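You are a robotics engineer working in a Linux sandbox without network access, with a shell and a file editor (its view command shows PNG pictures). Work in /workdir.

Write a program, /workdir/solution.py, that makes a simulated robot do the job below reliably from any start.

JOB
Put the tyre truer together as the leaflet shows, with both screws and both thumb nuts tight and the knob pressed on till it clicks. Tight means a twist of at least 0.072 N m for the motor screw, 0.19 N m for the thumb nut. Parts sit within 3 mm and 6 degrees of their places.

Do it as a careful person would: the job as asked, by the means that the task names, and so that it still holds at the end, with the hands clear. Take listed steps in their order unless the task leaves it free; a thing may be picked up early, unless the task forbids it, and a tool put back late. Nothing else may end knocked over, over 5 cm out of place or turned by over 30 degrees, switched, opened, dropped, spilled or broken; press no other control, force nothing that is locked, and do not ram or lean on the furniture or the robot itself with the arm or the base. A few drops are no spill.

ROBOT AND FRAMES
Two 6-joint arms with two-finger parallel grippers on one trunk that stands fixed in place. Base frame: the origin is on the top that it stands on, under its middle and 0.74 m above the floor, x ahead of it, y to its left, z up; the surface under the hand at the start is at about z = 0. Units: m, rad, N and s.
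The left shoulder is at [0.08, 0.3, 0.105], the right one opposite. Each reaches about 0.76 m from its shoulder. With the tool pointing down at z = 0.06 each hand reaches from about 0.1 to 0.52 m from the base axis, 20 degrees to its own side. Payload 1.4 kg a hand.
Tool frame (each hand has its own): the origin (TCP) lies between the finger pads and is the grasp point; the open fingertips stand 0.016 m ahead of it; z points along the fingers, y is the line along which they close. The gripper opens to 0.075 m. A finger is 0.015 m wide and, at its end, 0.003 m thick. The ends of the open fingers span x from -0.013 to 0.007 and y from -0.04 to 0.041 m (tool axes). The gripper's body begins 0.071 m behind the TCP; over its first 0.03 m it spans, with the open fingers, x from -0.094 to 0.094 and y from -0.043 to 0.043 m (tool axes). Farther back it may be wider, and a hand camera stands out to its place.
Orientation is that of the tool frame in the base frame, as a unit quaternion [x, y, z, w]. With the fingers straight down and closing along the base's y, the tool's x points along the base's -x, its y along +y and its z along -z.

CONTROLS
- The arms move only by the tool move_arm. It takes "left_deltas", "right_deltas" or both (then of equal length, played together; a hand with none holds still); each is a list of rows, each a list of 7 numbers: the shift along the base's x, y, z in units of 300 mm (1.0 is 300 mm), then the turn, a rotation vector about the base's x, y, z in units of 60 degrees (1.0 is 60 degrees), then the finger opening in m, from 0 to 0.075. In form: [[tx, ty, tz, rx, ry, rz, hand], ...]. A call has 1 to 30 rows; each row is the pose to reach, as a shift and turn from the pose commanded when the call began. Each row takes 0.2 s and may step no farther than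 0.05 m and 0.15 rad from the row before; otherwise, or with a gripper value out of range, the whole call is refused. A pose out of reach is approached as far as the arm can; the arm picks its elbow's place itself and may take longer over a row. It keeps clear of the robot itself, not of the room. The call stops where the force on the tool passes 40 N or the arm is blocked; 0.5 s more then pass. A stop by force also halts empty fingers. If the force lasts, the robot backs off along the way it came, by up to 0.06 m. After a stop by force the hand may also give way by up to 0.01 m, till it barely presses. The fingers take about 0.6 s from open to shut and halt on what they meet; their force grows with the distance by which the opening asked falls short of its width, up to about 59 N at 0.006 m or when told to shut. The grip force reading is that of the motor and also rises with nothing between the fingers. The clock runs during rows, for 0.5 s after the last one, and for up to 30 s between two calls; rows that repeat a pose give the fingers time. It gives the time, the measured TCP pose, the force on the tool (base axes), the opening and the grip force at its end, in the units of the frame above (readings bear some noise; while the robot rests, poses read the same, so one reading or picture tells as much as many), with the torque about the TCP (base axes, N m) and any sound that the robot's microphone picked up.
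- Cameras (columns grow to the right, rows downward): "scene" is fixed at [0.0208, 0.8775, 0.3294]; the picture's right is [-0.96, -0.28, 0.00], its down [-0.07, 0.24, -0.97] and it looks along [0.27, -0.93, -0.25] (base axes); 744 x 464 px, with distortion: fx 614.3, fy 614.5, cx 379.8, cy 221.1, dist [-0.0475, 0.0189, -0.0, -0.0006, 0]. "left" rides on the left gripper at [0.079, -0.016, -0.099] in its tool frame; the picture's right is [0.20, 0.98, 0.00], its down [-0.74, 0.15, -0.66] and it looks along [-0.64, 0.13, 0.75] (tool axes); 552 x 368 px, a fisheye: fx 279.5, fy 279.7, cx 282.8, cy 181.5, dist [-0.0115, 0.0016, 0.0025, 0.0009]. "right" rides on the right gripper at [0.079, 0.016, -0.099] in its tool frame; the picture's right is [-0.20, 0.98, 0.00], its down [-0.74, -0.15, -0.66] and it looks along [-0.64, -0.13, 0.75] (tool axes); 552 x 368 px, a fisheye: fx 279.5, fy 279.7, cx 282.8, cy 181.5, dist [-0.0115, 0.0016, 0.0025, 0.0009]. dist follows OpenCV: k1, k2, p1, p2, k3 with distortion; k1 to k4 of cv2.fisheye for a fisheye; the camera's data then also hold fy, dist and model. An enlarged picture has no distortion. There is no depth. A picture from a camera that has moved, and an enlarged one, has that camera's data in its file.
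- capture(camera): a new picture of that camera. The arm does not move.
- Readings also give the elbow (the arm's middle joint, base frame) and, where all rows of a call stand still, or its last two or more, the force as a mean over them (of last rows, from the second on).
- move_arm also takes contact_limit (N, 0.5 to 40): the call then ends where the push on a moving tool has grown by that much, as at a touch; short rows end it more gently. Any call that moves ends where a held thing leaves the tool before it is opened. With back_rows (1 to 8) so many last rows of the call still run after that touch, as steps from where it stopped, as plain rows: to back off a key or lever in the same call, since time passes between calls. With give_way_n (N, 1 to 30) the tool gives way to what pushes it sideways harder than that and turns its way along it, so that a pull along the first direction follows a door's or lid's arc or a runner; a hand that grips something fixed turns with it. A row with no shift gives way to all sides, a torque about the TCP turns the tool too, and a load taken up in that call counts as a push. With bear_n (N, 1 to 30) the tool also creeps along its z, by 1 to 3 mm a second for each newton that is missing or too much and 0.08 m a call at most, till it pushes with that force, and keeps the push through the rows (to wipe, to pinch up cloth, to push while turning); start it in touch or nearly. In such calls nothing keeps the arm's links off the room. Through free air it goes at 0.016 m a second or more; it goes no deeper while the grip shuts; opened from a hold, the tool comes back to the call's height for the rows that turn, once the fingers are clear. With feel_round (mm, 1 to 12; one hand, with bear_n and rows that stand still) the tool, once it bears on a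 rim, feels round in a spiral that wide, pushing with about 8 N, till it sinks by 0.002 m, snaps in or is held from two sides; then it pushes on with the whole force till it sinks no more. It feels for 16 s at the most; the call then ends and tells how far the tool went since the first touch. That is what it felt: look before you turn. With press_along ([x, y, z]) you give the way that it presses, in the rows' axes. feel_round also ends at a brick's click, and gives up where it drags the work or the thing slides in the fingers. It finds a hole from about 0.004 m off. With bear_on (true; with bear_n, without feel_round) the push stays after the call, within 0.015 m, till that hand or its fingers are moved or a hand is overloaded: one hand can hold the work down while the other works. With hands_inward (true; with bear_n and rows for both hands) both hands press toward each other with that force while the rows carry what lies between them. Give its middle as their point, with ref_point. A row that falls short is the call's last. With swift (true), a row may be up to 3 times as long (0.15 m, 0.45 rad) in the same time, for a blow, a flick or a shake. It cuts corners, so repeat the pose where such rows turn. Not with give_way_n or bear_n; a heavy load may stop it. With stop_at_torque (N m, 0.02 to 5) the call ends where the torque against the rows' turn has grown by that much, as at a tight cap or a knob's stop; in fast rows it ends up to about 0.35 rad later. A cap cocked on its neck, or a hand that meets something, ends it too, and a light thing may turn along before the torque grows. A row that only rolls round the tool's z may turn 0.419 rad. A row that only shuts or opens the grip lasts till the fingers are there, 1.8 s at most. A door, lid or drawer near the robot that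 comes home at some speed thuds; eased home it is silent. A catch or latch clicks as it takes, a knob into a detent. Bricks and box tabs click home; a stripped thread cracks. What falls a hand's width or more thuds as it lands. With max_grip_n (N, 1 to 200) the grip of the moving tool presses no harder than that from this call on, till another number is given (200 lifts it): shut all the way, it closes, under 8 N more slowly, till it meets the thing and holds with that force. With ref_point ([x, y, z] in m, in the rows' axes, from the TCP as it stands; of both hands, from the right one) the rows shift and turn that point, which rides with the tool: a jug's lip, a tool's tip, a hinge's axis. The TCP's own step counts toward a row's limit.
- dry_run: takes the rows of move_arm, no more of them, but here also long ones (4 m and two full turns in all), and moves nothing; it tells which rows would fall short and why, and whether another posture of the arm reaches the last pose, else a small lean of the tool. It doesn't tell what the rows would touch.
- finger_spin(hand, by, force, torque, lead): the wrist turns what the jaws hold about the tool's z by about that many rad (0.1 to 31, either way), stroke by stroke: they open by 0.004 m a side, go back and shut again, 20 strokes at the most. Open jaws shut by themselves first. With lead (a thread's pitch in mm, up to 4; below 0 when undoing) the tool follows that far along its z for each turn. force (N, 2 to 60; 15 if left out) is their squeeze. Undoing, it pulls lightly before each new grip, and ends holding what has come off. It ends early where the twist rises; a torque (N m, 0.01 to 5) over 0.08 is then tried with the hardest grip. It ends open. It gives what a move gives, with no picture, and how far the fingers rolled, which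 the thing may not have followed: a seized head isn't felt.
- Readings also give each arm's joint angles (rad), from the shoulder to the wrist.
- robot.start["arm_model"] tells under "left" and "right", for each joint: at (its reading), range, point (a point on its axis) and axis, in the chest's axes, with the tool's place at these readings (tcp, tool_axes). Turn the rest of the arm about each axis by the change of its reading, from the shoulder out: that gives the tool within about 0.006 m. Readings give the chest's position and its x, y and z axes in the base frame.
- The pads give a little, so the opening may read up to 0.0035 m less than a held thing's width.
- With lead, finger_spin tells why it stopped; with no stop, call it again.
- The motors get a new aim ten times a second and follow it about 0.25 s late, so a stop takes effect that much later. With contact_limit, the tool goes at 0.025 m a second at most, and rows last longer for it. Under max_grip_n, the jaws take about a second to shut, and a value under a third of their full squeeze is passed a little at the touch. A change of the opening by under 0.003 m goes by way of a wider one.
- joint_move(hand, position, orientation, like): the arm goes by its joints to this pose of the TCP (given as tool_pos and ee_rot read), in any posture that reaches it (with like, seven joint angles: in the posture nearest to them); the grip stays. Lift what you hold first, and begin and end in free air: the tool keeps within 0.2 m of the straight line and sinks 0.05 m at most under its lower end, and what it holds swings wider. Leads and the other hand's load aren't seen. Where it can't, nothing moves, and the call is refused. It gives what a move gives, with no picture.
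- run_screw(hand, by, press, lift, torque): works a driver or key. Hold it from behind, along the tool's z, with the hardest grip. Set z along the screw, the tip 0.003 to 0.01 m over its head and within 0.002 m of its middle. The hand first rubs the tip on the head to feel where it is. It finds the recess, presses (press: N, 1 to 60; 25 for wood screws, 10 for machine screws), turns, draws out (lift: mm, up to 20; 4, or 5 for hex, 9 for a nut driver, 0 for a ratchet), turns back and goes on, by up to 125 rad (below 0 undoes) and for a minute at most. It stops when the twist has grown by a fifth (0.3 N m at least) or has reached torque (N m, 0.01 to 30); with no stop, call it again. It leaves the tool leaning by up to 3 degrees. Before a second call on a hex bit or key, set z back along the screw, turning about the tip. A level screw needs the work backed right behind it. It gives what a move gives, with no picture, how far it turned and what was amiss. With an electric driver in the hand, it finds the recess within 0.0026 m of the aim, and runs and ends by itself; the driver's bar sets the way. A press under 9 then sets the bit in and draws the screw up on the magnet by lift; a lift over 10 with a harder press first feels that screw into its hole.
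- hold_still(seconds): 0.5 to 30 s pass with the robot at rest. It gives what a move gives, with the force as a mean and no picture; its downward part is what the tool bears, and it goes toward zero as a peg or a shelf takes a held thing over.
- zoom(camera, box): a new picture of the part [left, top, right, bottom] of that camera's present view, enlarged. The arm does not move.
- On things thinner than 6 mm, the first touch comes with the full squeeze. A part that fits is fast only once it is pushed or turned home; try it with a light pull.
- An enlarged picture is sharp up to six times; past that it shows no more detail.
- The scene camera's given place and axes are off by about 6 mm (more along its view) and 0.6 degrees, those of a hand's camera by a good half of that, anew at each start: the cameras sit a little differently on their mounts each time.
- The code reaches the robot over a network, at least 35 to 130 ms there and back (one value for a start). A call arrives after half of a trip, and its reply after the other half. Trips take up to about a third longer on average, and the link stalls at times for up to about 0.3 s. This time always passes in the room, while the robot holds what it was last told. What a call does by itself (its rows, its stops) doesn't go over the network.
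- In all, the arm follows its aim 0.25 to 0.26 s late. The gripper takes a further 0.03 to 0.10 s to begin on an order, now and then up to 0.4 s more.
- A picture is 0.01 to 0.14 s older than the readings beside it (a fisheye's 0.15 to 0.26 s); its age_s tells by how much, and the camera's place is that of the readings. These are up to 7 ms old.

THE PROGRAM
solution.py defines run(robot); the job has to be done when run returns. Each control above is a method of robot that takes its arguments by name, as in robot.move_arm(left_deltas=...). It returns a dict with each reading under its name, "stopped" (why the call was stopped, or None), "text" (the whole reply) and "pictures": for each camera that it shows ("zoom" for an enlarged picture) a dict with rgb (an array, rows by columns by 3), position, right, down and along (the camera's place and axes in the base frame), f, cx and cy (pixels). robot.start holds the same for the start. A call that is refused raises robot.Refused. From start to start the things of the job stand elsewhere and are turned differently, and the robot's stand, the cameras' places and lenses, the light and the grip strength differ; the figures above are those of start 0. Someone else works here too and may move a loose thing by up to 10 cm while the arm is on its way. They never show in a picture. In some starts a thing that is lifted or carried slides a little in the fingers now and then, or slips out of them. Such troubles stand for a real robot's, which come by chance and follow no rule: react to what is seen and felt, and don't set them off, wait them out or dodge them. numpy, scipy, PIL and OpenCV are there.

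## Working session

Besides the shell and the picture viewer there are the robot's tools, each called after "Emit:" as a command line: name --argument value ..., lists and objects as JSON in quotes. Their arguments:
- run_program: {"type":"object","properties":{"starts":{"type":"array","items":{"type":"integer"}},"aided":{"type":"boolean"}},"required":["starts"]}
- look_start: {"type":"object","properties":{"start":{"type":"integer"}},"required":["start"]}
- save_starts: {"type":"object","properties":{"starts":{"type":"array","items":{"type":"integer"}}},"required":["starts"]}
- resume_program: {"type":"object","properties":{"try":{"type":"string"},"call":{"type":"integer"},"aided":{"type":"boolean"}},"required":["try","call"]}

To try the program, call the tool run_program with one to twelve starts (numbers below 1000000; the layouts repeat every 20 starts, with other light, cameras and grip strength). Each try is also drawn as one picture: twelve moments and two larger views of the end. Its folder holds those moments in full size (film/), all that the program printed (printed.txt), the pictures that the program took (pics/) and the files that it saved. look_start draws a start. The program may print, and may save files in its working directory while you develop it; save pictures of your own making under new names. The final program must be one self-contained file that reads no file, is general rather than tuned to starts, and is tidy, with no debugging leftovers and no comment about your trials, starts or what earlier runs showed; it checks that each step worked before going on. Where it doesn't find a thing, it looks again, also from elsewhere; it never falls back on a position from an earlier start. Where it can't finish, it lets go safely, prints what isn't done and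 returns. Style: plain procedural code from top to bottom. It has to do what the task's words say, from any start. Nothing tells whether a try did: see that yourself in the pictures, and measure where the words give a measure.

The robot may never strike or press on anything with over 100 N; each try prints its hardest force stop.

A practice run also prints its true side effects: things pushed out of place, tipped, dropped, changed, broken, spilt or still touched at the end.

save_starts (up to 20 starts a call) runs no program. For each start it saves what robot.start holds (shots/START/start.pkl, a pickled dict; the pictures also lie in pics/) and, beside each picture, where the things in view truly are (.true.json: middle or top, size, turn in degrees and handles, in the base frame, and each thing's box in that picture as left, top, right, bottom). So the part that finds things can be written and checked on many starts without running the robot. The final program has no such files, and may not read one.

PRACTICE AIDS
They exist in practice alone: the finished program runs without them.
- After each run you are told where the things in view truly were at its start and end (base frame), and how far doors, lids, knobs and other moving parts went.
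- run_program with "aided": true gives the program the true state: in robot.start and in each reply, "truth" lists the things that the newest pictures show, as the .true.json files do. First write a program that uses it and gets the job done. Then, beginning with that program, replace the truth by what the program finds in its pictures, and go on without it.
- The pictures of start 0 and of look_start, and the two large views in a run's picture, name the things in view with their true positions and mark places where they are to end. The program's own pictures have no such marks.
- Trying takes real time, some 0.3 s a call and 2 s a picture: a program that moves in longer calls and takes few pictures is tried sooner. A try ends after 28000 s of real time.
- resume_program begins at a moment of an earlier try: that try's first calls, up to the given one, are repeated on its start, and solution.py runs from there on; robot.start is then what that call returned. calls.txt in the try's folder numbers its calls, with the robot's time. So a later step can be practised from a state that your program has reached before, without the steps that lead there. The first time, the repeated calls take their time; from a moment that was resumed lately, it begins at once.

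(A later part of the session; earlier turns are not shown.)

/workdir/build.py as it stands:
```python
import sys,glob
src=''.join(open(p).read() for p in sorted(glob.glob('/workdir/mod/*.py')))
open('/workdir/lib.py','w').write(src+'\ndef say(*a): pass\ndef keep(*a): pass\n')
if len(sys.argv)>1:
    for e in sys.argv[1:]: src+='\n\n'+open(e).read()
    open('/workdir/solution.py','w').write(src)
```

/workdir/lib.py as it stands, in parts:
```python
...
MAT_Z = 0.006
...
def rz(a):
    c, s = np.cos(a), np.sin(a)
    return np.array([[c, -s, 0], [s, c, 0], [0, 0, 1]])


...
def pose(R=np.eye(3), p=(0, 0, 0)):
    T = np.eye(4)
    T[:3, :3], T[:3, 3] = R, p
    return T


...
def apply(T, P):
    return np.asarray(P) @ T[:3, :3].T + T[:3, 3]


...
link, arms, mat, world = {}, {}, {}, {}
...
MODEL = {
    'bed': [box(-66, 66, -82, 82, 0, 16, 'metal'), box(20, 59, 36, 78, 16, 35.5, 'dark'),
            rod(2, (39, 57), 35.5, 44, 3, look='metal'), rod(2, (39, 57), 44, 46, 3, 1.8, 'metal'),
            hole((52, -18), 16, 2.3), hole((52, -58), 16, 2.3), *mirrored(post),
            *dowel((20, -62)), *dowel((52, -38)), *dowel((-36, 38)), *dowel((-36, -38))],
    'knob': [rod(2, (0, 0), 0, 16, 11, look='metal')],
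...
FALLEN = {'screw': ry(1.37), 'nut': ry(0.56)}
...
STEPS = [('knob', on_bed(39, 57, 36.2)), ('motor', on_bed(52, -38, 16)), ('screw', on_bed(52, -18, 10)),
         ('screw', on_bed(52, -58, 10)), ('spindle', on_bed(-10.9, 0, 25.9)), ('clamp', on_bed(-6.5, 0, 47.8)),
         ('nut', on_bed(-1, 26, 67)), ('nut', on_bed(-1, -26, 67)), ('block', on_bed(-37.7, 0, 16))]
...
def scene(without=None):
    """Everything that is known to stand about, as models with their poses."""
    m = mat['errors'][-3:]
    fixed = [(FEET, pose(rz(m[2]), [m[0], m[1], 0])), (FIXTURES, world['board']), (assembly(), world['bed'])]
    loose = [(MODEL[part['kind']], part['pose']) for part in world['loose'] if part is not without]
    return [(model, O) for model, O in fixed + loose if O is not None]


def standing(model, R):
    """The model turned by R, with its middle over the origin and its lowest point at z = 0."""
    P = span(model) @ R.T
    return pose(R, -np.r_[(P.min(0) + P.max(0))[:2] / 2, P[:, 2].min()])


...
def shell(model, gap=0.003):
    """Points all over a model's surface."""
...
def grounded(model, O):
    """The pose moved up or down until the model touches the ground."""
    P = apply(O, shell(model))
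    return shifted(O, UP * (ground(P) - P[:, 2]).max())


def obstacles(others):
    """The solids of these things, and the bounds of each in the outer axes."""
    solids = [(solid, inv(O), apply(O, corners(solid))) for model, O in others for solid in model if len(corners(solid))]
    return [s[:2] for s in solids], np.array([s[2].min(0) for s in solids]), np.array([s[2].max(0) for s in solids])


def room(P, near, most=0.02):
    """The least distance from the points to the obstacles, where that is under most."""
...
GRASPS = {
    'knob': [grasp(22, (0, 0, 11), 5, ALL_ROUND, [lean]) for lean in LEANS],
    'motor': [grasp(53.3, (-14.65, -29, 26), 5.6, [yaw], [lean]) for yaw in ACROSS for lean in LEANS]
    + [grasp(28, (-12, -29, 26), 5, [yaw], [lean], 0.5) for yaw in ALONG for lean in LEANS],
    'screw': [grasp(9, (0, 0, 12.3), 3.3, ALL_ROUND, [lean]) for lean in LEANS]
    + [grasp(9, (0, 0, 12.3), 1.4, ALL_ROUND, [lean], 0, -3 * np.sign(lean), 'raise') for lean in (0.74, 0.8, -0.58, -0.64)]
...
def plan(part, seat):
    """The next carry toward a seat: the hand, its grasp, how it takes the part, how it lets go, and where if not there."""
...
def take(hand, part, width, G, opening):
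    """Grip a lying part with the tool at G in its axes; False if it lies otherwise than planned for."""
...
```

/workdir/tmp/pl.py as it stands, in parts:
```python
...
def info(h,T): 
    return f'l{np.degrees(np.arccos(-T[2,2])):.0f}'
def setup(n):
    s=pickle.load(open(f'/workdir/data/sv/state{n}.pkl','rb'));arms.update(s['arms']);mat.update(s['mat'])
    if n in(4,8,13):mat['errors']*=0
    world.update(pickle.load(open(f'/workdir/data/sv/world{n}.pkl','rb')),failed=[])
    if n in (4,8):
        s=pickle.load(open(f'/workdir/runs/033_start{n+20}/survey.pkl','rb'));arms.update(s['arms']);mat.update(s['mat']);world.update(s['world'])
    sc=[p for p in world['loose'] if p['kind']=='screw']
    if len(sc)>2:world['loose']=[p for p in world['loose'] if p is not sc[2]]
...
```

```bash
cd /workdir; python build.py exp/dev.py; cat tmp/pl.py; cat tmp/brief.sh; cat tmp/show.py; ls runs | tail -5
```

```text
from sv import *
def info(h,T): 
    return f'l{np.degrees(np.arccos(-T[2,2])):.0f}'
def setup(n):
    s=pickle.load(open(f'/workdir/data/sv/state{n}.pkl','rb'));arms.update(s['arms']);mat.update(s['mat'])
    if n in(4,8,13):mat['errors']*=0
    world.update(pickle.load(open(f'/workdir/data/sv/world{n}.pkl','rb')),failed=[])
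    if n in (4,8):
        s=pickle.load(open(f'/workdir/runs/033_start{n+20}/survey.pkl','rb'));arms.update(s['arms']);mat.update(s['mat']);world.update(s['world'])
    sc=[p for p in world['loose'] if p['kind']=='screw']
    if len(sc)>2:world['loose']=[p for p in world['loose'] if p is not sc[2]]
if __name__=='__main__':
  for n in eval(sys.argv[1]):
    setup(n)
    t0=time.time();line=f'{n:2d}'
    for kind,at in STEPS:
        part=[p for p in world['loose'] if p['kind']==kind][0];seat=world['bed']@at;line+=f' |{kind[:2]}'
        for k in range(3):
            try:h,i,take,put,S=plan(part,seat)
            except Trouble: line+=f' NONE at {part["pose"][:3,3]}';break
            line+=f' {h[0]}{i} {take[0]:.1f}>{put[0]:.1f}'+(' '+info(h,seat@put[1]) if S is None and kind=='screw' else '')
            if S is None:break
            part['pose']=S
        world['loose']=[p for p in world['loose'] if p is not part]
        if kind in STROKE:
            r=plan_strokes(kind,seat,obstacles(scene()));line+=f' S{r[0][0]}{np.degrees(r[2]):.0f}' if r else ' NO STROKE'
        world['fitted'].append((kind,at))
    print(line,f'{time.time()-t0:.0f}s',flush=True)
# usage: brief.sh RUNPREFIX [extra grep -v pattern]
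for d in /workdir/runs/$1*; do echo "== $(basename $d)"; grep -E "${2:-TROUBLE|Trouble|Error|GAP|CUT|HEARD crack|HEARD thud|END|PLAN|strokes}" $d/log.txt | grep -v "raise " | cut -c1-${3:-130}; done
import sys;sys.path.insert(0,'/workdir');sys.path.insert(0,'/workdir/src')
from lib import *
from mont import montage
import pickle,glob
np.set_printoptions(precision=2, suppress=True, linewidth=200)
def pics_of(run):
    d=sorted(glob.glob(f'/workdir/runs/{run}*/pics.pkl'))[-1] if run!='-' else sorted(glob.glob('/workdir/runs/*/pics.pkl'))[-1]
    L=[];f=open(d,'rb')
    while True:
        try:L.append(pickle.load(f))
        except Exception:break
    return d,L
def opened(p):
    p=dict(p,rgb=cv2.imdecode(p['png'],1));arms.setdefault(p['hand'],{})['mount']=p['mount'];world.update(pickle.loads(p['world']));mat.setdefault('errors',np.zeros(47));return p
def drawn(p,fits=None,bed=True):
    p=opened(p);im=p['rgb'].copy();fits=list(p['fits'] if fits is None else fits)
    B=[(assembly(),world['bed'])] if world.get('bed') is not None else []
    for j,(m,O) in enumerate(fits+B[:bed]):
        P,_=seen_edges(p,m,O,B if j<len(fits) else fits,0.0008 if j<len(fits) else 0.002)
        for u in project(p,apply(inv(p['T'])@O,P)):cv2.circle(im,(int(round(u[0]*4)),int(round(u[1]*4))),4,(0,255,255) if j<len(fits) else (255,0,255),-1,cv2.LINE_AA,2)
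    return im
if __name__=='__main__':
    d,L=pics_of(sys.argv[1]);I=list(range(len(L)))
    if len(sys.argv)>2:I=list(eval(sys.argv[2]))
    print(d,len(L));n=len(I);cols=2 if n<5 else 3 if n<7 else 4 if n<13 else 5 if n<21 else 6
    montage([drawn(L[i]) for i in I],cols,size=min(552,1500//cols),labels=[f"{i%len(L)} {L[i]['tag']}" for i in I])
033_start31
034_start27
035_start24
035_start27
035_start28
```

```bash
cd /workdir/tmp; cat > lie.py <<'EOF'
from pl import *
rng=np.random.default_rng(int(sys.argv[1]))
kindw=sys.argv[2]
for trial in range(int(sys.argv[3])):
    n=int(rng.integers(20));setup(n)
    k=[i for i,s in enumerate(STEPS) if s[0]==kindw][trial%2]
    for kind,at in STEPS[:k]:
        part=[p for p in world['loose'] if p['kind']==kind][0];world['loose']=[p for p in world['loose'] if p is not part];world['fitted'].append((kind,at))
    kind,at=STEPS[k];part=[p for p in world['loose'] if p['kind']==kind][0];seat=world['bed']@at
    while 1:
        u=rng.random();p=(part['pose'][:3,3]*u+seat[:3,3]*(1-u))+rng.normal(size=3)*.02;p[2]=MAT_Z
        O=grounded(MODEL[kind],pose(rz(rng.random()*6.28),p)@standing(MODEL[kind],FALLEN[kind]))
        if room(apply(O,shell(MODEL[kind])),obstacles(scene(part)))>0.001:break
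    part['pose']=O;t0=time.time();line=f'{n:2d} {O[:2,3]*1e3} room {room(apply(O,shell(MODEL[kind])),obstacles(scene(part)))*1e3:.0f}'
    for k in range(4):
        try:h,i,take,put,S=plan(part,seat)
        except Trouble: line+=f' NONE';break
        line+=f' | {h[0]}{i} {GRASPS[kind][i]["use"]} {take[0]:.1f}>{put[0]:.1f} {info(h,part["pose"]@take[1])}>{info(h,(seat if S is None else S)@put[1])}'
        if S is None:break
        part['pose']=S
    print(line,f'{time.time()-t0:.0f}s',flush=True)
EOF
(timeout 500 python lie.py 1 screw 16 > l1.txt 2>&1 &); timeout 500 python lie.py 2 nut 10; sleep 20; cat l1.txt
```

```text
16 [ 333.74 -179.11] room 9 | r1 fit 0.4>0.3 l23>l9 1s
 5 [416.66 181.64] room 20 | l2 fit 0.5>0.2 l23>l9 1s
11 [ 403.43 -303.47] room 20 | r4 fit 0.2>0.5 l15>l17 | l0 fit 0.3>0.1 l0>l0 2s
10 [ 216.34 -192.15] room 20 | r1 fit 0.3>0.2 l23>l9 1s
10 [ 219.71 -127.59] room 20 | r2 fit 0.3>0.4 l23>l9 1s
13 [156.3   19.47] room 20 | r2 fit 0.4>0.1 l23>l9 1s
 8 [279.85  41.47] room 12 | l4 fit 0.3>0.4 l16>l17 1s
 9 [208.24 -47.82] room 20 | r2 fit 0.4>0.1 l23>l9 1s
12 [ 238.84 -256.51] room 20 | r4 fit 0.8>0.5 l16>l17 1s
10 [ 207.51 -191.46] room 20 | r1 fit 0.3>0.2 l23>l9 1s
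 9 [449.12 -85.05] room 20 | r12 shift 0.4>0.3 l0>l0 | r10 raise 1.1>1.1 l42>l37 | r0 fit 0.0>1.3 l0>l0 8s
10 [459.93 -51.72] room 18 | r13 shift 0.7>0.5 l18>l18 | r10 raise 1.1>1.1 l42>l37 | r0 fit 0.0>1.3 l0>l0 5s
16 [369.    23.33] room 20 | l13 shift 0.4>0.6 l18>l18 | r7 raise 0.9>1.4 l36>l42 | r0 fit 0.0>1.5 l0>l0 5s
10 [ 443.7  -109.11] room 20 | r10 raise 1.3>1.1 l42>l37 | r0 fit 0.0>1.3 l0>l0 2s
18 [357.27  64.24] room 3 | l9 raise 4.6>1.1 l45>l33 | r1 fit 0.1>2.3 l9>l9 1s
 5 [444.24  49.84] room 20 | l14 shift 0.7>0.6 l18>l18 | r10 raise 1.1>1.2 l42>l37 | l0 fit 0.1>1.4 l0>l0 6s
```

```bash
cd /workdir/tmp; sleep 45; cat l1.txt | tail -11
```

```text
 5 [444.24  49.84] room 20 | l14 shift 0.7>0.6 l18>l18 | r10 raise 1.1>1.2 l42>l37 | l0 fit 0.1>1.4 l0>l0 6s
 7 [373.05 193.9 ] room 20 | l11 shift 1.2>0.4 l0>l0 | l7 raise 0.9>1.5 l36>l42 | r1 fit 0.1>2.4 l9>l9 5s
 3 [504.08  71.88] room 20 | l10 raise 1.8>1.2 l42>l37 | r0 fit 0.1>1.4 l0>l0 2s
11 [365.67 184.92] room 20 | l10 raise 1.1>1.1 l42>l37 | l0 fit 0.0>1.6 l0>l0 2s
 8 [373.08 186.24] room 20 | l11 shift 0.1>0.4 l0>l0 | r10 raise 1.1>1.1 l42>l37 | r2 fit 0.0>2.3 l9>l9 5s
14 [292.79 142.93] room 17 | l10 raise 1.1>1.1 l42>l37 | l0 fit 0.0>1.5 l0>l0 3s
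11 [297.14 -24.42] room 20 | r10 raise 1.2>1.2 l42>l37 | l0 fit 0.2>1.6 l0>l0 2s
12 [389.56  68.59] room 1 NONE 1s
10 [435.64 -72.24] room 20 | r11 shift 0.3>0.3 l0>l0 | r10 raise 1.1>1.1 l42>l37 | r0 fit 0.0>1.3 l0>l0 7s
14 [295.93 180.1 ] room 20 | l11 shift 0.0>0.4 l0>l0 | r10 raise 1.1>1.4 l42>l37 | l0 fit 0.0>1.5 l0>l0 6s
10 [405.95 -60.06] room 6 NONE 3s
```

Emit:
run_program --starts '[32,33,34,35,36,37,38,39,44,45,46,47]'

```text
start 32: the program ran to its end; ended at 1442 s after 798 calls; force stops 0; side effects: none; picture: runs/036_start32/film.png
truly, at the start (base frame, m): truer motor middle [0.222, 0.071, 0.027], turned -136.0 degrees; wheel spindle middle [0.485, -0.228, 0.021], turned 104.0 degrees; spindle clamp middle [0.211, -0.165, 0.013], turned -170.0 degrees; abrasive block middle [0.396, -0.403, 0.025], turned -173.0 degrees; motor screw middle [0.318, 0.256, 0.014], turned -86.0 degrees; motor screw middle [0.474, 0.174, 0.014], turned 98.0 degrees; thumb nut middle [0.228, -0.263, 0.013], turned 111.0 degrees; thumb nut middle [0.26, -0.065, 0.013], turned -118.0 degrees; speed knob middle [0.322, 0.185, 0.014], turned 127.0 degrees; stubby screwdriver middle [0.389, 0.271, 0.054], turned 76.0 degrees; truer bed middle [0.378, -0.025, 0.043], turned -90.0 degrees; truer work board middle [0.37, -0.025, 0.02], turned -90.0 degrees; truer leaflet middle [0.642, -0.025, 0.133], turned -90.0 degrees
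truly, at the end (base frame, m): truer motor middle [0.412, -0.059, 0.043], turned -88.0 degrees; wheel spindle middle [0.368, -0.026, 0.048], turned 91.0 degrees; spindle clamp middle [0.372, -0.026, 0.063], turned -89.0 degrees; abrasive block middle [0.343, -0.026, 0.041], turned -89.0 degrees; motor screw middle [0.431, -0.083, 0.023], turned 89.0 degrees; motor screw middle [0.43, -0.043, 0.023], turned 46.0 degrees; thumb nut middle [0.378, -0.052, 0.08], turned 74.0 degrees; thumb nut middle [0.377, 0.0, 0.08], turned -151.0 degrees; speed knob middle [0.416, 0.032, 0.05], turned -67.0 degrees; stubby screwdriver middle [0.387, 0.271, 0.054], turned 23.0 degrees; red tape gun middle [0.199, 0.792, 0.029], turned 2.0 degrees; truer bed middle [0.378, -0.026, 0.043], turned -89.0 degrees; truer work board middle [0.37, -0.025, 0.02], turned -90.0 degrees

start 33: the program ran to its end; ended at 1437 s after 760 calls; force stops 0; side effects: none; picture: runs/036_start33/film.png
truly, at the start (base frame, m): truer motor middle [0.217, 0.25, 0.027], turned 30.0 degrees; wheel spindle middle [0.25, -0.383, 0.021], turned -92.0 degrees; spindle clamp middle [0.259, -0.245, 0.016], turned -90.0 degrees; abrasive block middle [0.324, -0.492, 0.025], turned -129.0 degrees; motor screw middle [0.198, 0.076, 0.014], turned 177.0 degrees; motor screw middle [0.464, 0.111, 0.014], turned -5.0 degrees; thumb nut middle [0.347, -0.405, 0.013], turned 49.0 degrees; thumb nut middle [0.146, 0.028, 0.009], turned -41.0 degrees; speed knob middle [0.165, -0.148, 0.014], turned 84.0 degrees; stubby screwdriver middle [0.339, 0.221, 0.054], turned 76.0 degrees; truer bed middle [0.328, -0.075, 0.043], turned -90.0 degrees; truer work board middle [0.32, -0.075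, 0.02], turned -90.0 degrees; truer leaflet middle [0.595, -0.101, 0.133], turned -91.0 degrees
truly, at the end (base frame, m): truer motor middle [0.36, -0.109, 0.043], turned -89.0 degrees; wheel spindle middle [0.316, -0.076, 0.048], turned -90.0 degrees; spindle clamp middle [0.321, -0.075, 0.063], turned -90.0 degrees; abrasive block middle [0.291, -0.076, 0.041], turned -90.0 degrees; motor screw middle [0.379, -0.134, 0.023], turned -84.0 degrees; motor screw middle [0.379, -0.094, 0.023], turned -91.0 degrees; thumb nut middle [0.326, -0.05, 0.08], turned 73.0 degrees; thumb nut middle [0.326, -0.102, 0.08], turned 135.0 degrees; speed knob middle [0.366, -0.019, 0.05], turned -21.0 degrees; stubby screwdriver middle [0.337, 0.221, 0.054], turned 23.0 degrees; truer bed middle [0.327, -0.076, 0.043], turned -90.0 degrees; truer work board middle [0.32, -0.075, 0.02], turned -90.0 degrees; red tape gun middle [0.149, 0.742, 0.029], turned 2.0 degrees

start 34: the program ran to its end; ended at 1521 s after 847 calls; force stops 0; side effects: none; picture: runs/036_start34/film.png
truly, at the start (base frame, m): truer motor middle [0.333, 0.23, 0.027], turned -101.0 degrees; wheel spindle middle [0.34, -0.14, 0.021], turned 178.0 degrees; spindle clamp middle [0.258, -0.318, 0.016], turned 84.0 degrees; abrasive block middle [0.404, -0.368, 0.025], turned 43.0 degrees; motor screw middle [0.298, 0.156, 0.014], turned -111.0 degrees; motor screw middle [0.242, 0.065, 0.014], turned 114.0 degrees; thumb nut middle [0.286, -0.257, 0.013], turned 5.0 degrees; thumb nut middle [0.115, 0.058, 0.007], turned -11.0 degrees; speed knob middle [0.416, 0.306, 0.014], turned -177.0 degrees; stubby screwdriver middle [0.339, 0.321, 0.054], turned 76.0 degrees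; truer bed middle [0.328, 0.025, 0.043], turned -90.0 degrees; truer work board middle [0.32, 0.025, 0.02], turned -90.0 degrees; truer leaflet middle [0.592, 0.025, 0.133], turned -90.0 degrees
truly, at the end (base frame, m): truer motor middle [0.361, -0.009, 0.043], turned -91.0 degrees; wheel spindle middle [0.317, 0.025, 0.048], turned 89.0 degrees; spindle clamp middle [0.322, 0.025, 0.063], turned -91.0 degrees; abrasive block middle [0.292, 0.025, 0.041], turned -91.0 degrees; motor screw middle [0.38, 0.006, 0.023], turned -127.0 degrees; motor screw middle [0.379, -0.034, 0.023], turned -178.0 degrees; thumb nut middle [0.327, -0.001, 0.08], turned 29.0 degrees; thumb nut middle [0.327, 0.051, 0.08], turned 105.0 degrees; speed knob middle [0.368, 0.081, 0.05], turned 101.0 degrees; stubby screwdriver middle [0.338, 0.321, 0.054], turned 23.0 degrees; truer work board middle [0.32, 0.025, 0.02], turned -90.0 degrees; truer bed middle [0.328, 0.025, 0.043], turned -91.0 degrees

start 35: the program ran to its end; ended at 1382 s after 764 calls; force stops 0; side effects: none; picture: runs/036_start35/film.png
truly, at the start (base frame, m): truer motor middle [0.291, 0.284, 0.027], turned -133.0 degrees; wheel spindle middle [0.383, -0.402, 0.021], turned 74.0 degrees; spindle clamp middle [0.261, -0.036, 0.016], turned -119.0 degrees; abrasive block middle [0.353, -0.306, 0.025], turned 159.0 degrees; motor screw middle [0.241, -0.197, 0.014], turned 30.0 degrees; thumb nut middle [0.465, -0.281, 0.013], turned -169.0 degrees; thumb nut middle [0.342, -0.159, 0.013], turned 92.0 degrees; speed knob middle [0.496, 0.221, 0.014], turned 13.0 degrees; stubby screwdriver middle [0.389, 0.271, 0.054], turned 76.0 degrees; truer bed middle [0.378, -0.025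, 0.043], turned -90.0 degrees; truer work board middle [0.37, -0.025, 0.02], turned -90.0 degrees; truer leaflet middle [0.642, -0.025, 0.133], turned -90.0 degrees
truly, at the end (base frame, m): truer motor middle [0.411, -0.058, 0.043], turned -89.0 degrees; wheel spindle middle [0.366, -0.025, 0.048], turned 90.0 degrees; spindle clamp middle [0.371, -0.025, 0.063], turned -90.0 degrees; abrasive block middle [0.342, -0.025, 0.041], turned -90.0 degrees; motor screw middle [0.43, -0.042, 0.023], turned -43.0 degrees; motor screw middle [0.43, -0.082, 0.023], turned 27.0 degrees; thumb nut middle [0.376, 0.001, 0.08], turned -167.0 degrees; thumb nut middle [0.377, -0.051, 0.08], turned 89.0 degrees; speed knob middle [0.416, 0.033, 0.05], turned 148.0 degrees; stubby screwdriver middle [0.387, 0.271, 0.054], turned 23.0 degrees; red tape gun middle [0.199, 0.792, 0.029], turned 2.0 degrees; truer work board middle [0.37, -0.025, 0.02], turned -90.0 degrees; truer bed middle [0.378, -0.024, 0.043], turned -90.0 degrees

start 36: the program ran to its end; ended at 1430 s after 755 calls; force stops 0; side effects: none; picture: runs/036_start36/film.png
truly, at the start (base frame, m): truer motor middle [0.2, 0.018, 0.027], turned -78.0 degrees; wheel spindle middle [0.47, -0.225, 0.021], turned 143.0 degrees; spindle clamp middle [0.19, -0.109, 0.01], turned -87.0 degrees; abrasive block middle [0.455, -0.333, 0.025], turned 53.0 degrees; motor screw middle [0.307, 0.241, 0.014], turned -106.0 degrees; motor screw middle [0.515, -0.077, 0.014], turned -119.0 degrees; thumb nut middle [0.249, -0.319, 0.013], turned 46.0 degrees; thumb nut middle [0.28, -0.246, 0.013], turned -170.0 degrees; speed knob middle [0.45, 0.208, 0.014], turned 12.0 degrees; stubby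 screwdriver middle [0.389, 0.221, 0.054], turned 76.0 degrees; truer bed middle [0.378, -0.075, 0.043], turned -90.0 degrees; truer work board middle [0.37, -0.075, 0.02], turned -90.0 degrees; truer leaflet middle [0.642, -0.075, 0.133], turned -90.0 degrees
truly, at the end (base frame, m): truer motor middle [0.411, -0.109, 0.043], turned -88.0 degrees; wheel spindle middle [0.367, -0.076, 0.048], turned 91.0 degrees; spindle clamp middle [0.371, -0.077, 0.063], turned -89.0 degrees; abrasive block middle [0.342, -0.077, 0.041], turned -89.0 degrees; motor screw middle [0.43, -0.133, 0.023], turned 106.0 degrees; motor screw middle [0.43, -0.093, 0.023], turned -120.0 degrees; thumb nut middle [0.376, -0.05, 0.08], turned 56.0 degrees; thumb nut middle [0.377, -0.102, 0.08], turned 93.0 degrees; speed knob middle [0.416, -0.019, 0.05], turned 162.0 degrees; stubby screwdriver middle [0.387, 0.221, 0.054], turned 23.0 degrees; truer bed middle [0.378, -0.076, 0.043], turned -89.0 degrees; truer work board middle [0.37, -0.075, 0.02], turned -90.0 degrees; red tape gun middle [0.199, 0.742, 0.029], turned 2.0 degrees

start 37: the program ran to its end; ended at 1069 s after 695 calls; force stops 0; side effects: none; picture: runs/036_start37/film.png
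truly, at the start (base frame, m): truer motor middle [0.192, 0.099, 0.026], turned -36.0 degrees; wheel spindle middle [0.409, -0.274, 0.021], turned 173.0 degrees; spindle clamp middle [0.51, 0.12, 0.016], turned -100.0 degrees; abrasive block middle [0.215, -0.227, 0.025], turned 127.0 degrees; motor screw middle [0.308, -0.135, 0.014], turned -49.0 degrees; motor screw middle [0.255, 0.259, 0.014], turned 0.0 degrees; thumb nut middle [0.226, 0.193, 0.013], turned -143.0 degrees; thumb nut middle [0.219, 0.009, 0.013], turned 88.0 degrees; speed knob middle [0.274, 0.199, 0.014], turned 90.0 degrees; stubby screwdriver middle [0.389, 0.321, 0.054], turned 76.0 degrees; truer bed middle [0.378, 0.025, 0.043], turned -90.0 degrees; truer work board middle [0.37, 0.025, 0.02], turned -90.0 degrees; truer leaflet middle [0.642, 0.025, 0.133], turned -90.0 degrees
truly, at the end (base frame, m): truer motor middle [0.412, -0.009, 0.043], turned -89.0 degrees; wheel spindle middle [0.409, -0.27, 0.021], turned 173.0 degrees; spindle clamp middle [0.51, 0.12, 0.016], turned -100.0 degrees; abrasive block middle [0.215, -0.227, 0.025], turned 127.0 degrees; motor screw middle [0.308, -0.135, 0.014], turned -49.0 degrees; motor screw middle [0.431, 0.007, 0.027], turned -30.0 degrees; thumb nut middle [0.226, 0.193, 0.013], turned -143.0 degrees; thumb nut middle [0.219, 0.009, 0.013], turned 88.0 degrees; speed knob middle [0.418, 0.082, 0.05], turned 165.0 degrees; stubby screwdriver middle [0.388, 0.321, 0.054], turned 64.0 degrees; truer work board middle [0.37, 0.025, 0.02], turned -90.0 degrees; truer bed middle [0.379, 0.025, 0.043], turned -90.0 degrees; red tape gun middle [0.199, 0.842, 0.029], turned 2.0 degrees
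Not done: screw, screw, spindle, clamp, nut, nut, block (a screw was not found).

start 38: the program ran to its end; ended at 1409 s after 763 calls; force stops 0; side effects: none; picture: runs/036_start38/film.png
truly, at the start (base frame, m): truer motor middle [0.222, 0.086, 0.027], turned -5.0 degrees; wheel spindle middle [0.367, -0.393, 0.021], turned 22.0 degrees; spindle clamp middle [0.218, -0.176, 0.013], turned -160.0 degrees; abrasive block middle [0.275, -0.327, 0.025], turned 96.0 degrees; motor screw middle [0.352, 0.086, 0.014], turned -12.0 degrees; thumb nut middle [0.365, 0.13, 0.013], turned -162.0 degrees; thumb nut middle [0.242, -0.245, 0.013], turned 178.0 degrees; speed knob middle [0.267, 0.157, 0.014], turned 57.0 degrees; stubby screwdriver middle [0.388, 0.271, 0.054], turned 64.0 degrees; truer bed middle [0.378, -0.025, 0.043], turned -90.0 degrees; truer work board middle [0.37, -0.025, 0.02], turned -90.0 degrees; truer leaflet middle [0.642, -0.025, 0.133], turned -90.0 degrees
truly, at the end (base frame, m): truer motor middle [0.412, -0.059, 0.043], turned -88.0 degrees; wheel spindle middle [0.368, -0.026, 0.048], turned 91.0 degrees; spindle clamp middle [0.372, -0.026, 0.063], turned -89.0 degrees; abrasive block middle [0.343, -0.026, 0.041], turned -89.0 degrees; motor screw middle [0.431, -0.043, 0.023], turned 50.0 degrees; motor screw middle [0.431, -0.083, 0.023], turned -122.0 degrees; thumb nut middle [0.378, -0.051, 0.08], turned 156.0 degrees; thumb nut middle [0.377, 0.001, 0.08], turned -59.0 degrees; speed knob middle [0.417, 0.032, 0.05], turned 133.0 degrees; stubby screwdriver middle [0.387, 0.271, 0.054], turned 24.0 degrees; red tape gun middle [0.199, 0.792, 0.029], turned 2.0 degrees; truer work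 board middle [0.37, -0.025, 0.02], turned -90.0 degrees

start 39: the program ran to its end; ended at 1552 s after 891 calls; force stops 0; side effects: none; picture: runs/036_start39/film.png
truly, at the start (base frame, m): truer motor middle [0.434, 0.184, 0.027], turned -16.0 degrees; wheel spindle middle [0.412, -0.225, 0.021], turned 32.0 degrees; spindle clamp middle [0.228, -0.041, 0.016], turned 94.0 degrees; abrasive block middle [0.172, -0.213, 0.025], turned -95.0 degrees; motor screw middle [0.205, -0.1, 0.014], turned -6.0 degrees; motor screw middle [0.148, -0.103, 0.008], turned 172.0 degrees; thumb nut middle [0.335, -0.211, 0.013], turned 113.0 degrees; thumb nut middle [0.294, -0.096, 0.013], turned -178.0 degrees; speed knob middle [0.446, 0.031, 0.014], turned 171.0 degrees; stubby screwdriver middle [0.339, 0.321, 0.054], turned 76.0 degrees; truer bed middle [0.328, 0.025, 0.043], turned -90.0 degrees; truer work board middle [0.32, 0.025, 0.02], turned -90.0 degrees; truer leaflet middle [0.592, 0.025, 0.133], turned -90.0 degrees
truly, at the end (base frame, m): truer motor middle [0.36, -0.007, 0.043], turned -88.0 degrees; wheel spindle middle [0.316, 0.026, 0.048], turned -90.0 degrees; spindle clamp middle [0.32, 0.026, 0.063], turned -90.0 degrees; abrasive block middle [0.291, 0.026, 0.041], turned -90.0 degrees; motor screw middle [0.379, -0.032, 0.023], turned -8.0 degrees; motor screw middle [0.379, 0.008, 0.023], turned 127.0 degrees; thumb nut middle [0.325, 0.052, 0.08], turned 125.0 degrees; thumb nut middle [0.326, 0.0, 0.08], turned 162.0 degrees; speed knob middle [0.365, 0.083, 0.05], turned 127.0 degrees; stubby screwdriver middle [0.337, 0.321, 0.054], turned 23.0 degrees; truer work board middle [0.32, 0.025, 0.02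], turned -90.0 degrees; truer bed middle [0.326, 0.026, 0.043], turned -90.0 degrees

start 44: the program ran to its end; ended at 1517 s after 828 calls; force stops 0; side effects: none; picture: runs/036_start44/film.png
truly, at the start (base frame, m): truer motor middle [0.449, 0.046, 0.027], turned -132.0 degrees; wheel spindle middle [0.433, -0.27, 0.021], turned -117.0 degrees; spindle clamp middle [0.233, -0.396, 0.016], turned -137.0 degrees; abrasive block middle [0.462, -0.471, 0.025], turned 71.0 degrees; motor screw middle [0.247, 0.058, 0.014], turned 121.0 degrees; motor screw middle [0.345, 0.048, 0.014], turned 99.0 degrees; thumb nut middle [0.375, -0.004, 0.013], turned -27.0 degrees; thumb nut middle [0.354, -0.262, 0.013], turned 125.0 degrees; speed knob middle [0.377, 0.044, 0.014], turned 76.0 degrees; stubby screwdriver middle [0.389, 0.171, 0.054], turned 76.0 degrees; truer bed middle [0.378, -0.125, 0.043], turned -90.0 degrees; truer work board middle [0.37, -0.125, 0.02], turned -90.0 degrees; truer leaflet middle [0.642, -0.125, 0.133], turned -90.0 degrees; red tape gun middle [0.199, 0.692, 0.029], turned 2.0 degrees
truly, at the end (base frame, m): truer motor middle [0.411, -0.159, 0.043], turned -89.0 degrees; wheel spindle middle [0.367, -0.126, 0.048], turned -90.0 degrees; spindle clamp middle [0.371, -0.126, 0.063], turned -90.0 degrees; abrasive block middle [0.342, -0.126, 0.041], turned -90.0 degrees; motor screw middle [0.43, -0.143, 0.023], turned 76.0 degrees; motor screw middle [0.43, -0.183, 0.023], turned 34.0 degrees; thumb nut middle [0.376, -0.1, 0.08], turned 118.0 degrees; thumb nut middle [0.377, -0.152, 0.08], turned 23.0 degrees; speed knob middle [0.416, -0.068, 0.05], turned 77.0 degrees; stubby screwdriver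 middle [0.387, 0.171, 0.054], turned 24.0 degrees; truer bed middle [0.378, -0.126, 0.043], turned -90.0 degrees; truer work board middle [0.37, -0.125, 0.02], turned -90.0 degrees; red tape gun middle [0.199, 0.692, 0.029], turned 2.0 degrees

start 45: the program ran to its end; ended at 1369 s after 786 calls; force stops 0; side effects: none; picture: runs/036_start45/film.png
truly, at the start (base frame, m): truer motor middle [0.351, 0.213, 0.027], turned -170.0 degrees; wheel spindle middle [0.157, 0.045, 0.021], turned -106.0 degrees; spindle clamp middle [0.26, -0.216, 0.016], turned -117.0 degrees; abrasive block middle [0.427, -0.088, 0.025], turned -121.0 degrees; motor screw middle [0.438, 0.043, 0.014], turned -66.0 degrees; motor screw middle [0.262, 0.401, 0.014], turned 30.0 degrees; thumb nut middle [0.429, 0.19, 0.013], turned 155.0 degrees; thumb nut middle [0.167, -0.186, 0.013], turned 144.0 degrees; speed knob middle [0.406, 0.327, 0.014], turned -104.0 degrees; stubby screwdriver middle [0.339, 0.371, 0.054], turned 76.0 degrees; truer bed middle [0.328, 0.075, 0.043], turned -90.0 degrees; truer work board middle [0.32, 0.075, 0.02], turned -90.0 degrees; truer leaflet middle [0.592, 0.075, 0.133], turned -90.0 degrees
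truly, at the end (base frame, m): truer motor middle [0.36, 0.039, 0.043], turned -91.0 degrees; wheel spindle middle [0.316, 0.073, 0.048], turned -91.0 degrees; spindle clamp middle [0.321, 0.073, 0.063], turned -91.0 degrees; abrasive block middle [0.291, 0.074, 0.041], turned -91.0 degrees; motor screw middle [0.379, 0.055, 0.023], turned 177.0 degrees; motor screw middle [0.378, 0.015, 0.023], turned -6.0 degrees; thumb nut middle [0.326, 0.099, 0.08], turned 163.0 degrees; thumb nut middle [0.326, 0.047, 0.08], turned -20.0 degrees; speed knob middle [0.366, 0.13, 0.05], turned -164.0 degrees; stubby screwdriver middle [0.337, 0.371, 0.054], turned 23.0 degrees; truer work board middle [0.32, 0.075, 0.02], turned -90.0 degrees; truer bed middle [0.327, 0.073, 0.043], turned -91.0 degrees

start 46: the program ran to its end; ended at 1538 s after 833 calls; force stops 0; side effects: none; picture: runs/036_start46/film.png
truly, at the start (base frame, m): truer motor middle [0.382, 0.135, 0.027], turned 170.0 degrees; wheel spindle middle [0.351, -0.231, 0.021], turned -71.0 degrees; spindle clamp middle [0.238, -0.261, 0.016], turned -119.0 degrees; abrasive block middle [0.453, -0.337, 0.025], turned 27.0 degrees; motor screw middle [0.482, 0.163, 0.014], turned -66.0 degrees; motor screw middle [0.262, 0.047, 0.014], turned -97.0 degrees; thumb nut middle [0.493, -0.211, 0.013], turned -19.0 degrees; thumb nut middle [0.399, -0.436, 0.013], turned -116.0 degrees; speed knob middle [0.197, 0.135, 0.011], turned -101.0 degrees; stubby screwdriver middle [0.389, 0.271, 0.054], turned 76.0 degrees; truer bed middle [0.378, -0.025, 0.043], turned -90.0 degrees; truer work board middle [0.37, -0.025, 0.02], turned -90.0 degrees; truer leaflet middle [0.648, -0.012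, 0.133], turned -91.0 degrees
truly, at the end (base frame, m): truer motor middle [0.41, -0.06, 0.043], turned -89.0 degrees; wheel spindle middle [0.367, -0.027, 0.048], turned -90.0 degrees; spindle clamp middle [0.371, -0.027, 0.063], turned -90.0 degrees; abrasive block middle [0.342, -0.027, 0.041], turned -90.0 degrees; motor screw middle [0.429, -0.085, 0.023], turned 110.0 degrees; motor screw middle [0.429, -0.045, 0.023], turned 171.0 degrees; thumb nut middle [0.376, -0.053, 0.08], turned 148.0 degrees; thumb nut middle [0.376, -0.001, 0.08], turned 60.0 degrees; speed knob middle [0.416, 0.03, 0.05], turned 107.0 degrees; stubby screwdriver middle [0.387, 0.271, 0.054], turned 22.0 degrees; red tape gun middle [0.199, 0.792, 0.029], turned 2.0 degrees; truer bed middle [0.377, -0.027, 0.043], turned -90.0 degrees; truer work board middle [0.37, -0.025, 0.02], turned -90.0 degrees

start 47: the program ran to its end; ended at 1317 s after 788 calls; force stops 0; side effects: none; picture: runs/036_start47/film.png
truly, at the start (base frame, m): truer motor middle [0.203, 0.075, 0.027], turned 62.0 degrees; wheel spindle middle [0.39, -0.125, 0.021], turned 2.0 degrees; spindle clamp middle [0.36, -0.2, 0.016], turned 14.0 degrees; abrasive block middle [0.277, -0.273, 0.025], turned -76.0 degrees; motor screw middle [0.344, 0.305, 0.014], turned -151.0 degrees; thumb nut middle [0.495, -0.176, 0.013], turned 21.0 degrees; thumb nut middle [0.087, -0.083, 0.007], turned 23.0 degrees; speed knob middle [0.441, 0.171, 0.014], turned 5.0 degrees; stubby screwdriver middle [0.388, 0.321, 0.054], turned 66.0 degrees; truer bed middle [0.378, 0.025, 0.043], turned -90.0 degrees; truer work board middle [0.37, 0.025, 0.02], turned -90.0 degrees; truer leaflet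 middle [0.642, 0.025, 0.133], turned -90.0 degrees
truly, at the end (base frame, m): truer motor middle [0.408, -0.012, 0.043], turned -91.0 degrees; wheel spindle middle [0.39, -0.124, 0.021], turned 2.0 degrees; spindle clamp middle [0.36, -0.2, 0.016], turned 14.0 degrees; abrasive block middle [0.277, -0.273, 0.025], turned -77.0 degrees; motor screw middle [0.428, 0.003, 0.023], turned -41.0 degrees; thumb nut middle [0.495, -0.176, 0.013], turned 21.0 degrees; thumb nut middle [0.087, -0.083, 0.007], turned 23.0 degrees; speed knob middle [0.418, 0.079, 0.05], turned -132.0 degrees; stubby screwdriver middle [0.388, 0.321, 0.054], turned 52.0 degrees; truer work board middle [0.37, 0.025, 0.02], turned -90.0 degrees; truer bed middle [0.377, 0.023, 0.043], turned -92.0 degrees
Not done: screw, screw, spindle, clamp, nut, nut, block (a screw was not found).
```

```bash
cd /workdir; sh tmp/brief.sh 036 "TROUBLE|Trouble|Error|GAP|CUT|HEARD crack|HEARD thud|END" 150
```

```text
== 036_start32
932 CUT stopped in row 9 (right hand): the torque grew by the amount asked; the commanded pose is now the measured one {} aim [ 0.54  0.7  -0.36 -0.31
1318 CUT stopped in row 6 (right hand): the torque grew by the amount asked; the commanded pose is now the measured one {} aim [ 0.46  0.6  -0.21 -0.3
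1836 CUT stopped in row 10 (left hand): the torque grew by the amount asked; the commanded pose is now the measured one {} aim [-0.83  0.63 -0.49 -0.2
2157 CUT stopped in row 10 (right hand): the torque grew by the amount asked; the commanded pose is now the measured one {} aim [ 0.59  0.51 -0.28 -0.
2194 TROUBLE the block is not where it was
2336 END t 1442.3 cpu 57.08
== 036_start33
971 CUT stopped in row 25 (right hand): the torque grew by the amount asked; the commanded pose is now the measured one {} aim [ 0.46  0.51 -0.05 -0.3
1360 CUT stopped in row 23 (right hand): the torque grew by the amount asked; the commanded pose is now the measured one {} aim [ 0.36  0.44  0.06 -0.
1877 CUT stopped in row 12 (right hand): the torque grew by the amount asked; the commanded pose is now the measured one {} aim [ 0.63  0.44 -0.17 -0.
2207 CUT stopped in row 10 (right hand): the torque grew by the amount asked; the commanded pose is now the measured one {} aim [ 0.46  0.35 -0.02 -0.
2291 END t 1436.9 cpu 53.95
== 036_start34
192 CUT stopped in row 30 (left hand): the held thing left the tool; the commanded pose is now the measured one {} aim [-0.53  0.5  -0.26 -0.25 -0.   
192 GAP 0.0 [381.9  134.88  97.46]
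192 TROUBLE the knob slipped in the fingers
1021 CUT stopped in row 13 (left hand): the torque grew by the amount asked; the commanded pose is now the measured one {} aim [-0.79  0.72 -0.41 -0.3
1421 CUT stopped in row 13 (left hand): the torque grew by the amount asked; the commanded pose is now the measured one {} aim [-0.87  0.81 -0.57 -0.2
1940 CUT stopped in row 10 (left hand): the torque grew by the amount asked; the commanded pose is now the measured one {} aim [-0.86  0.39 -0.09 -0.3
2277 CUT stopped in row 11 (left hand): the torque grew by the amount asked; the commanded pose is now the measured one {} aim [-0.9   0.52 -0.3  -0.2
2430 END t 1521.0 cpu 68.66
== 036_start35
913 CUT stopped in row 25 (right hand): the torque grew by the amount asked; the commanded pose is now the measured one {} aim [ 0.57  0.68 -0.34 -0.3
1317 CUT stopped in row 7 (right hand): the torque grew by the amount asked; the commanded pose is now the measured one {} aim [ 0.48  0.61 -0.22 -0.3
1812 CUT stopped in row 11 (left hand): the torque grew by the amount asked; the commanded pose is now the measured one {} aim [-0.82  0.65 -0.51 -0.1
2152 CUT stopped in row 10 (right hand): the torque grew by the amount asked; the commanded pose is now the measured one {} aim [ 0.62  0.52 -0.3  -0.
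2245 END t 1382.3 cpu 52.13
== 036_start36
914 CUT stopped in row 25 (right hand): the torque grew by the amount asked; the commanded pose is now the measured one {} aim [ 0.43  0.58 -0.18 -0.3
1352 CUT stopped in row 22 (right hand): the torque grew by the amount asked; the commanded pose is now the measured one {} aim [ 0.34  0.52 -0.08 -0.
1856 CUT stopped in row 10 (right hand): the torque grew by the amount asked; the commanded pose is now the measured one {} aim [ 0.59  0.52 -0.3  -0.
2196 CUT stopped in row 11 (right hand): the torque grew by the amount asked; the commanded pose is now the measured one {} aim [ 0.43  0.44 -0.16 -0.
2290 END t 1429.8 cpu 56.35
== 036_start37
589 TROUBLE the screw is not on its pins
758 TROUBLE the screw is not on its pins
1047 TROUBLE a screw was not found
1299 TROUBLE a screw was not found
1566 TROUBLE a screw was not found
1566 END t 1068.9 cpu 120.96
== 036_start38
933 CUT stopped in row 13 (right hand): the torque grew by the amount asked; the commanded pose is now the measured one {} aim [ 0.53  0.74 -0.42 -0.2
1345 CUT stopped in row 10 (right hand): the torque grew by the amount asked; the commanded pose is now the measured one {} aim [ 0.45  0.64 -0.26 -0.
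1901 CUT stopped in row 14 (left hand): the torque grew by the amount asked; the commanded pose is now the measured one {} aim [-0.79  0.62 -0.46 -0.1
2243 CUT stopped in row 13 (right hand): the torque grew by the amount asked; the commanded pose is now the measured one {} aim [ 0.58  0.54 -0.31 -0.
2346 END t 1408.8 cpu 54.55
== 036_start39
329 TROUBLE the screw is not where it was
1434 CUT stopped in row 10 (left hand): the torque grew by the amount asked; the commanded pose is now the measured one {} aim [-0.9   0.77 -0.51 -0.3
2074 CUT stopped in row 14 (left hand): the torque grew by the amount asked; the commanded pose is now the measured one {} aim [-0.9   0.36 -0.06 -0.3
2482 CUT stopped in row 7 (left hand): the torque grew by the amount asked; the commanded pose is now the measured one {} aim [-0.94  0.46 -0.23 -0.33
2584 END t 1552.0 cpu 72.9
== 036_start44
196 TROUBLE the bed is not where it was
1113 CUT stopped in row 7 (right hand): the torque grew by the amount asked; the commanded pose is now the measured one {} aim [ 0.37  0.44  0.03 -0.5
1522 CUT stopped in row 11 (right hand): the torque grew by the amount asked; the commanded pose is now the measured one {} aim [ 0.27  0.38  0.12 -0.
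2024 CUT stopped in row 10 (right hand): the torque grew by the amount asked; the commanded pose is now the measured one {} aim [ 0.49  0.37 -0.08 -0.
2360 CUT stopped in row 9 (right hand): the torque grew by the amount asked; the commanded pose is now the measured one {} aim [ 0.35  0.27  0.05 -0.4
2475 END t 1516.7 cpu 68.6
== 036_start45
971 CUT stopped in row 20 (left hand): the torque grew by the amount asked; the commanded pose is now the measured one {} aim [-0.72  0.55 -0.13 -0.5 
1377 CUT stopped in row 11 (left hand): the torque grew by the amount asked; the commanded pose is now the measured one {} aim [-0.8   0.63 -0.28 -0.4
1918 CUT stopped in row 12 (left hand): the torque grew by the amount asked; the commanded pose is now the measured one {} aim [-0.77  0.26  0.08 -0.3
2290 CUT stopped in row 11 (left hand): the torque grew by the amount asked; the commanded pose is now the measured one {} aim [-0.88  0.39 -0.11 -0.3
2413 END t 1368.7 cpu 54.4
== 036_start46
1006 CUT stopped in row 24 (right hand): the torque grew by the amount asked; the commanded pose is now the measured one {} aim [ 0.57  0.67 -0.33 -0.
1437 CUT stopped in row 8 (right hand): the torque grew by the amount asked; the commanded pose is now the measured one {} aim [ 0.49  0.59 -0.19 -0.3
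1969 CUT stopped in row 9 (right hand): the torque grew by the amount asked; the commanded pose is now the measured one {} aim [ 0.73  0.64 -0.5  -0.1
2409 CUT stopped in row 7 (right hand): the torque grew by the amount asked; the commanded pose is now the measured one {} aim [ 0.58  0.51 -0.27 -0.2
2573 END t 1537.8 cpu 54.83
== 036_start47
849 TROUBLE the screw is not on its pins
1057 CUT stopped in row 16 (left hand): the torque grew by the amount asked; the commanded pose is now the measured one {} aim [-0.74  0.77 -0.53 -0.4
1100 CUT stopped in row 5 (left hand): the torque grew by the amount asked; the commanded pose is now the measured one {} aim [-0.74  0.77 -0.53 -0.4 
1106 TROUBLE the screw is not on its pins
1362 TROUBLE a screw was not found
1635 TROUBLE a screw was not found
1912 TROUBLE a screw was not found
1912 END t 1317.1 cpu 129.55
```

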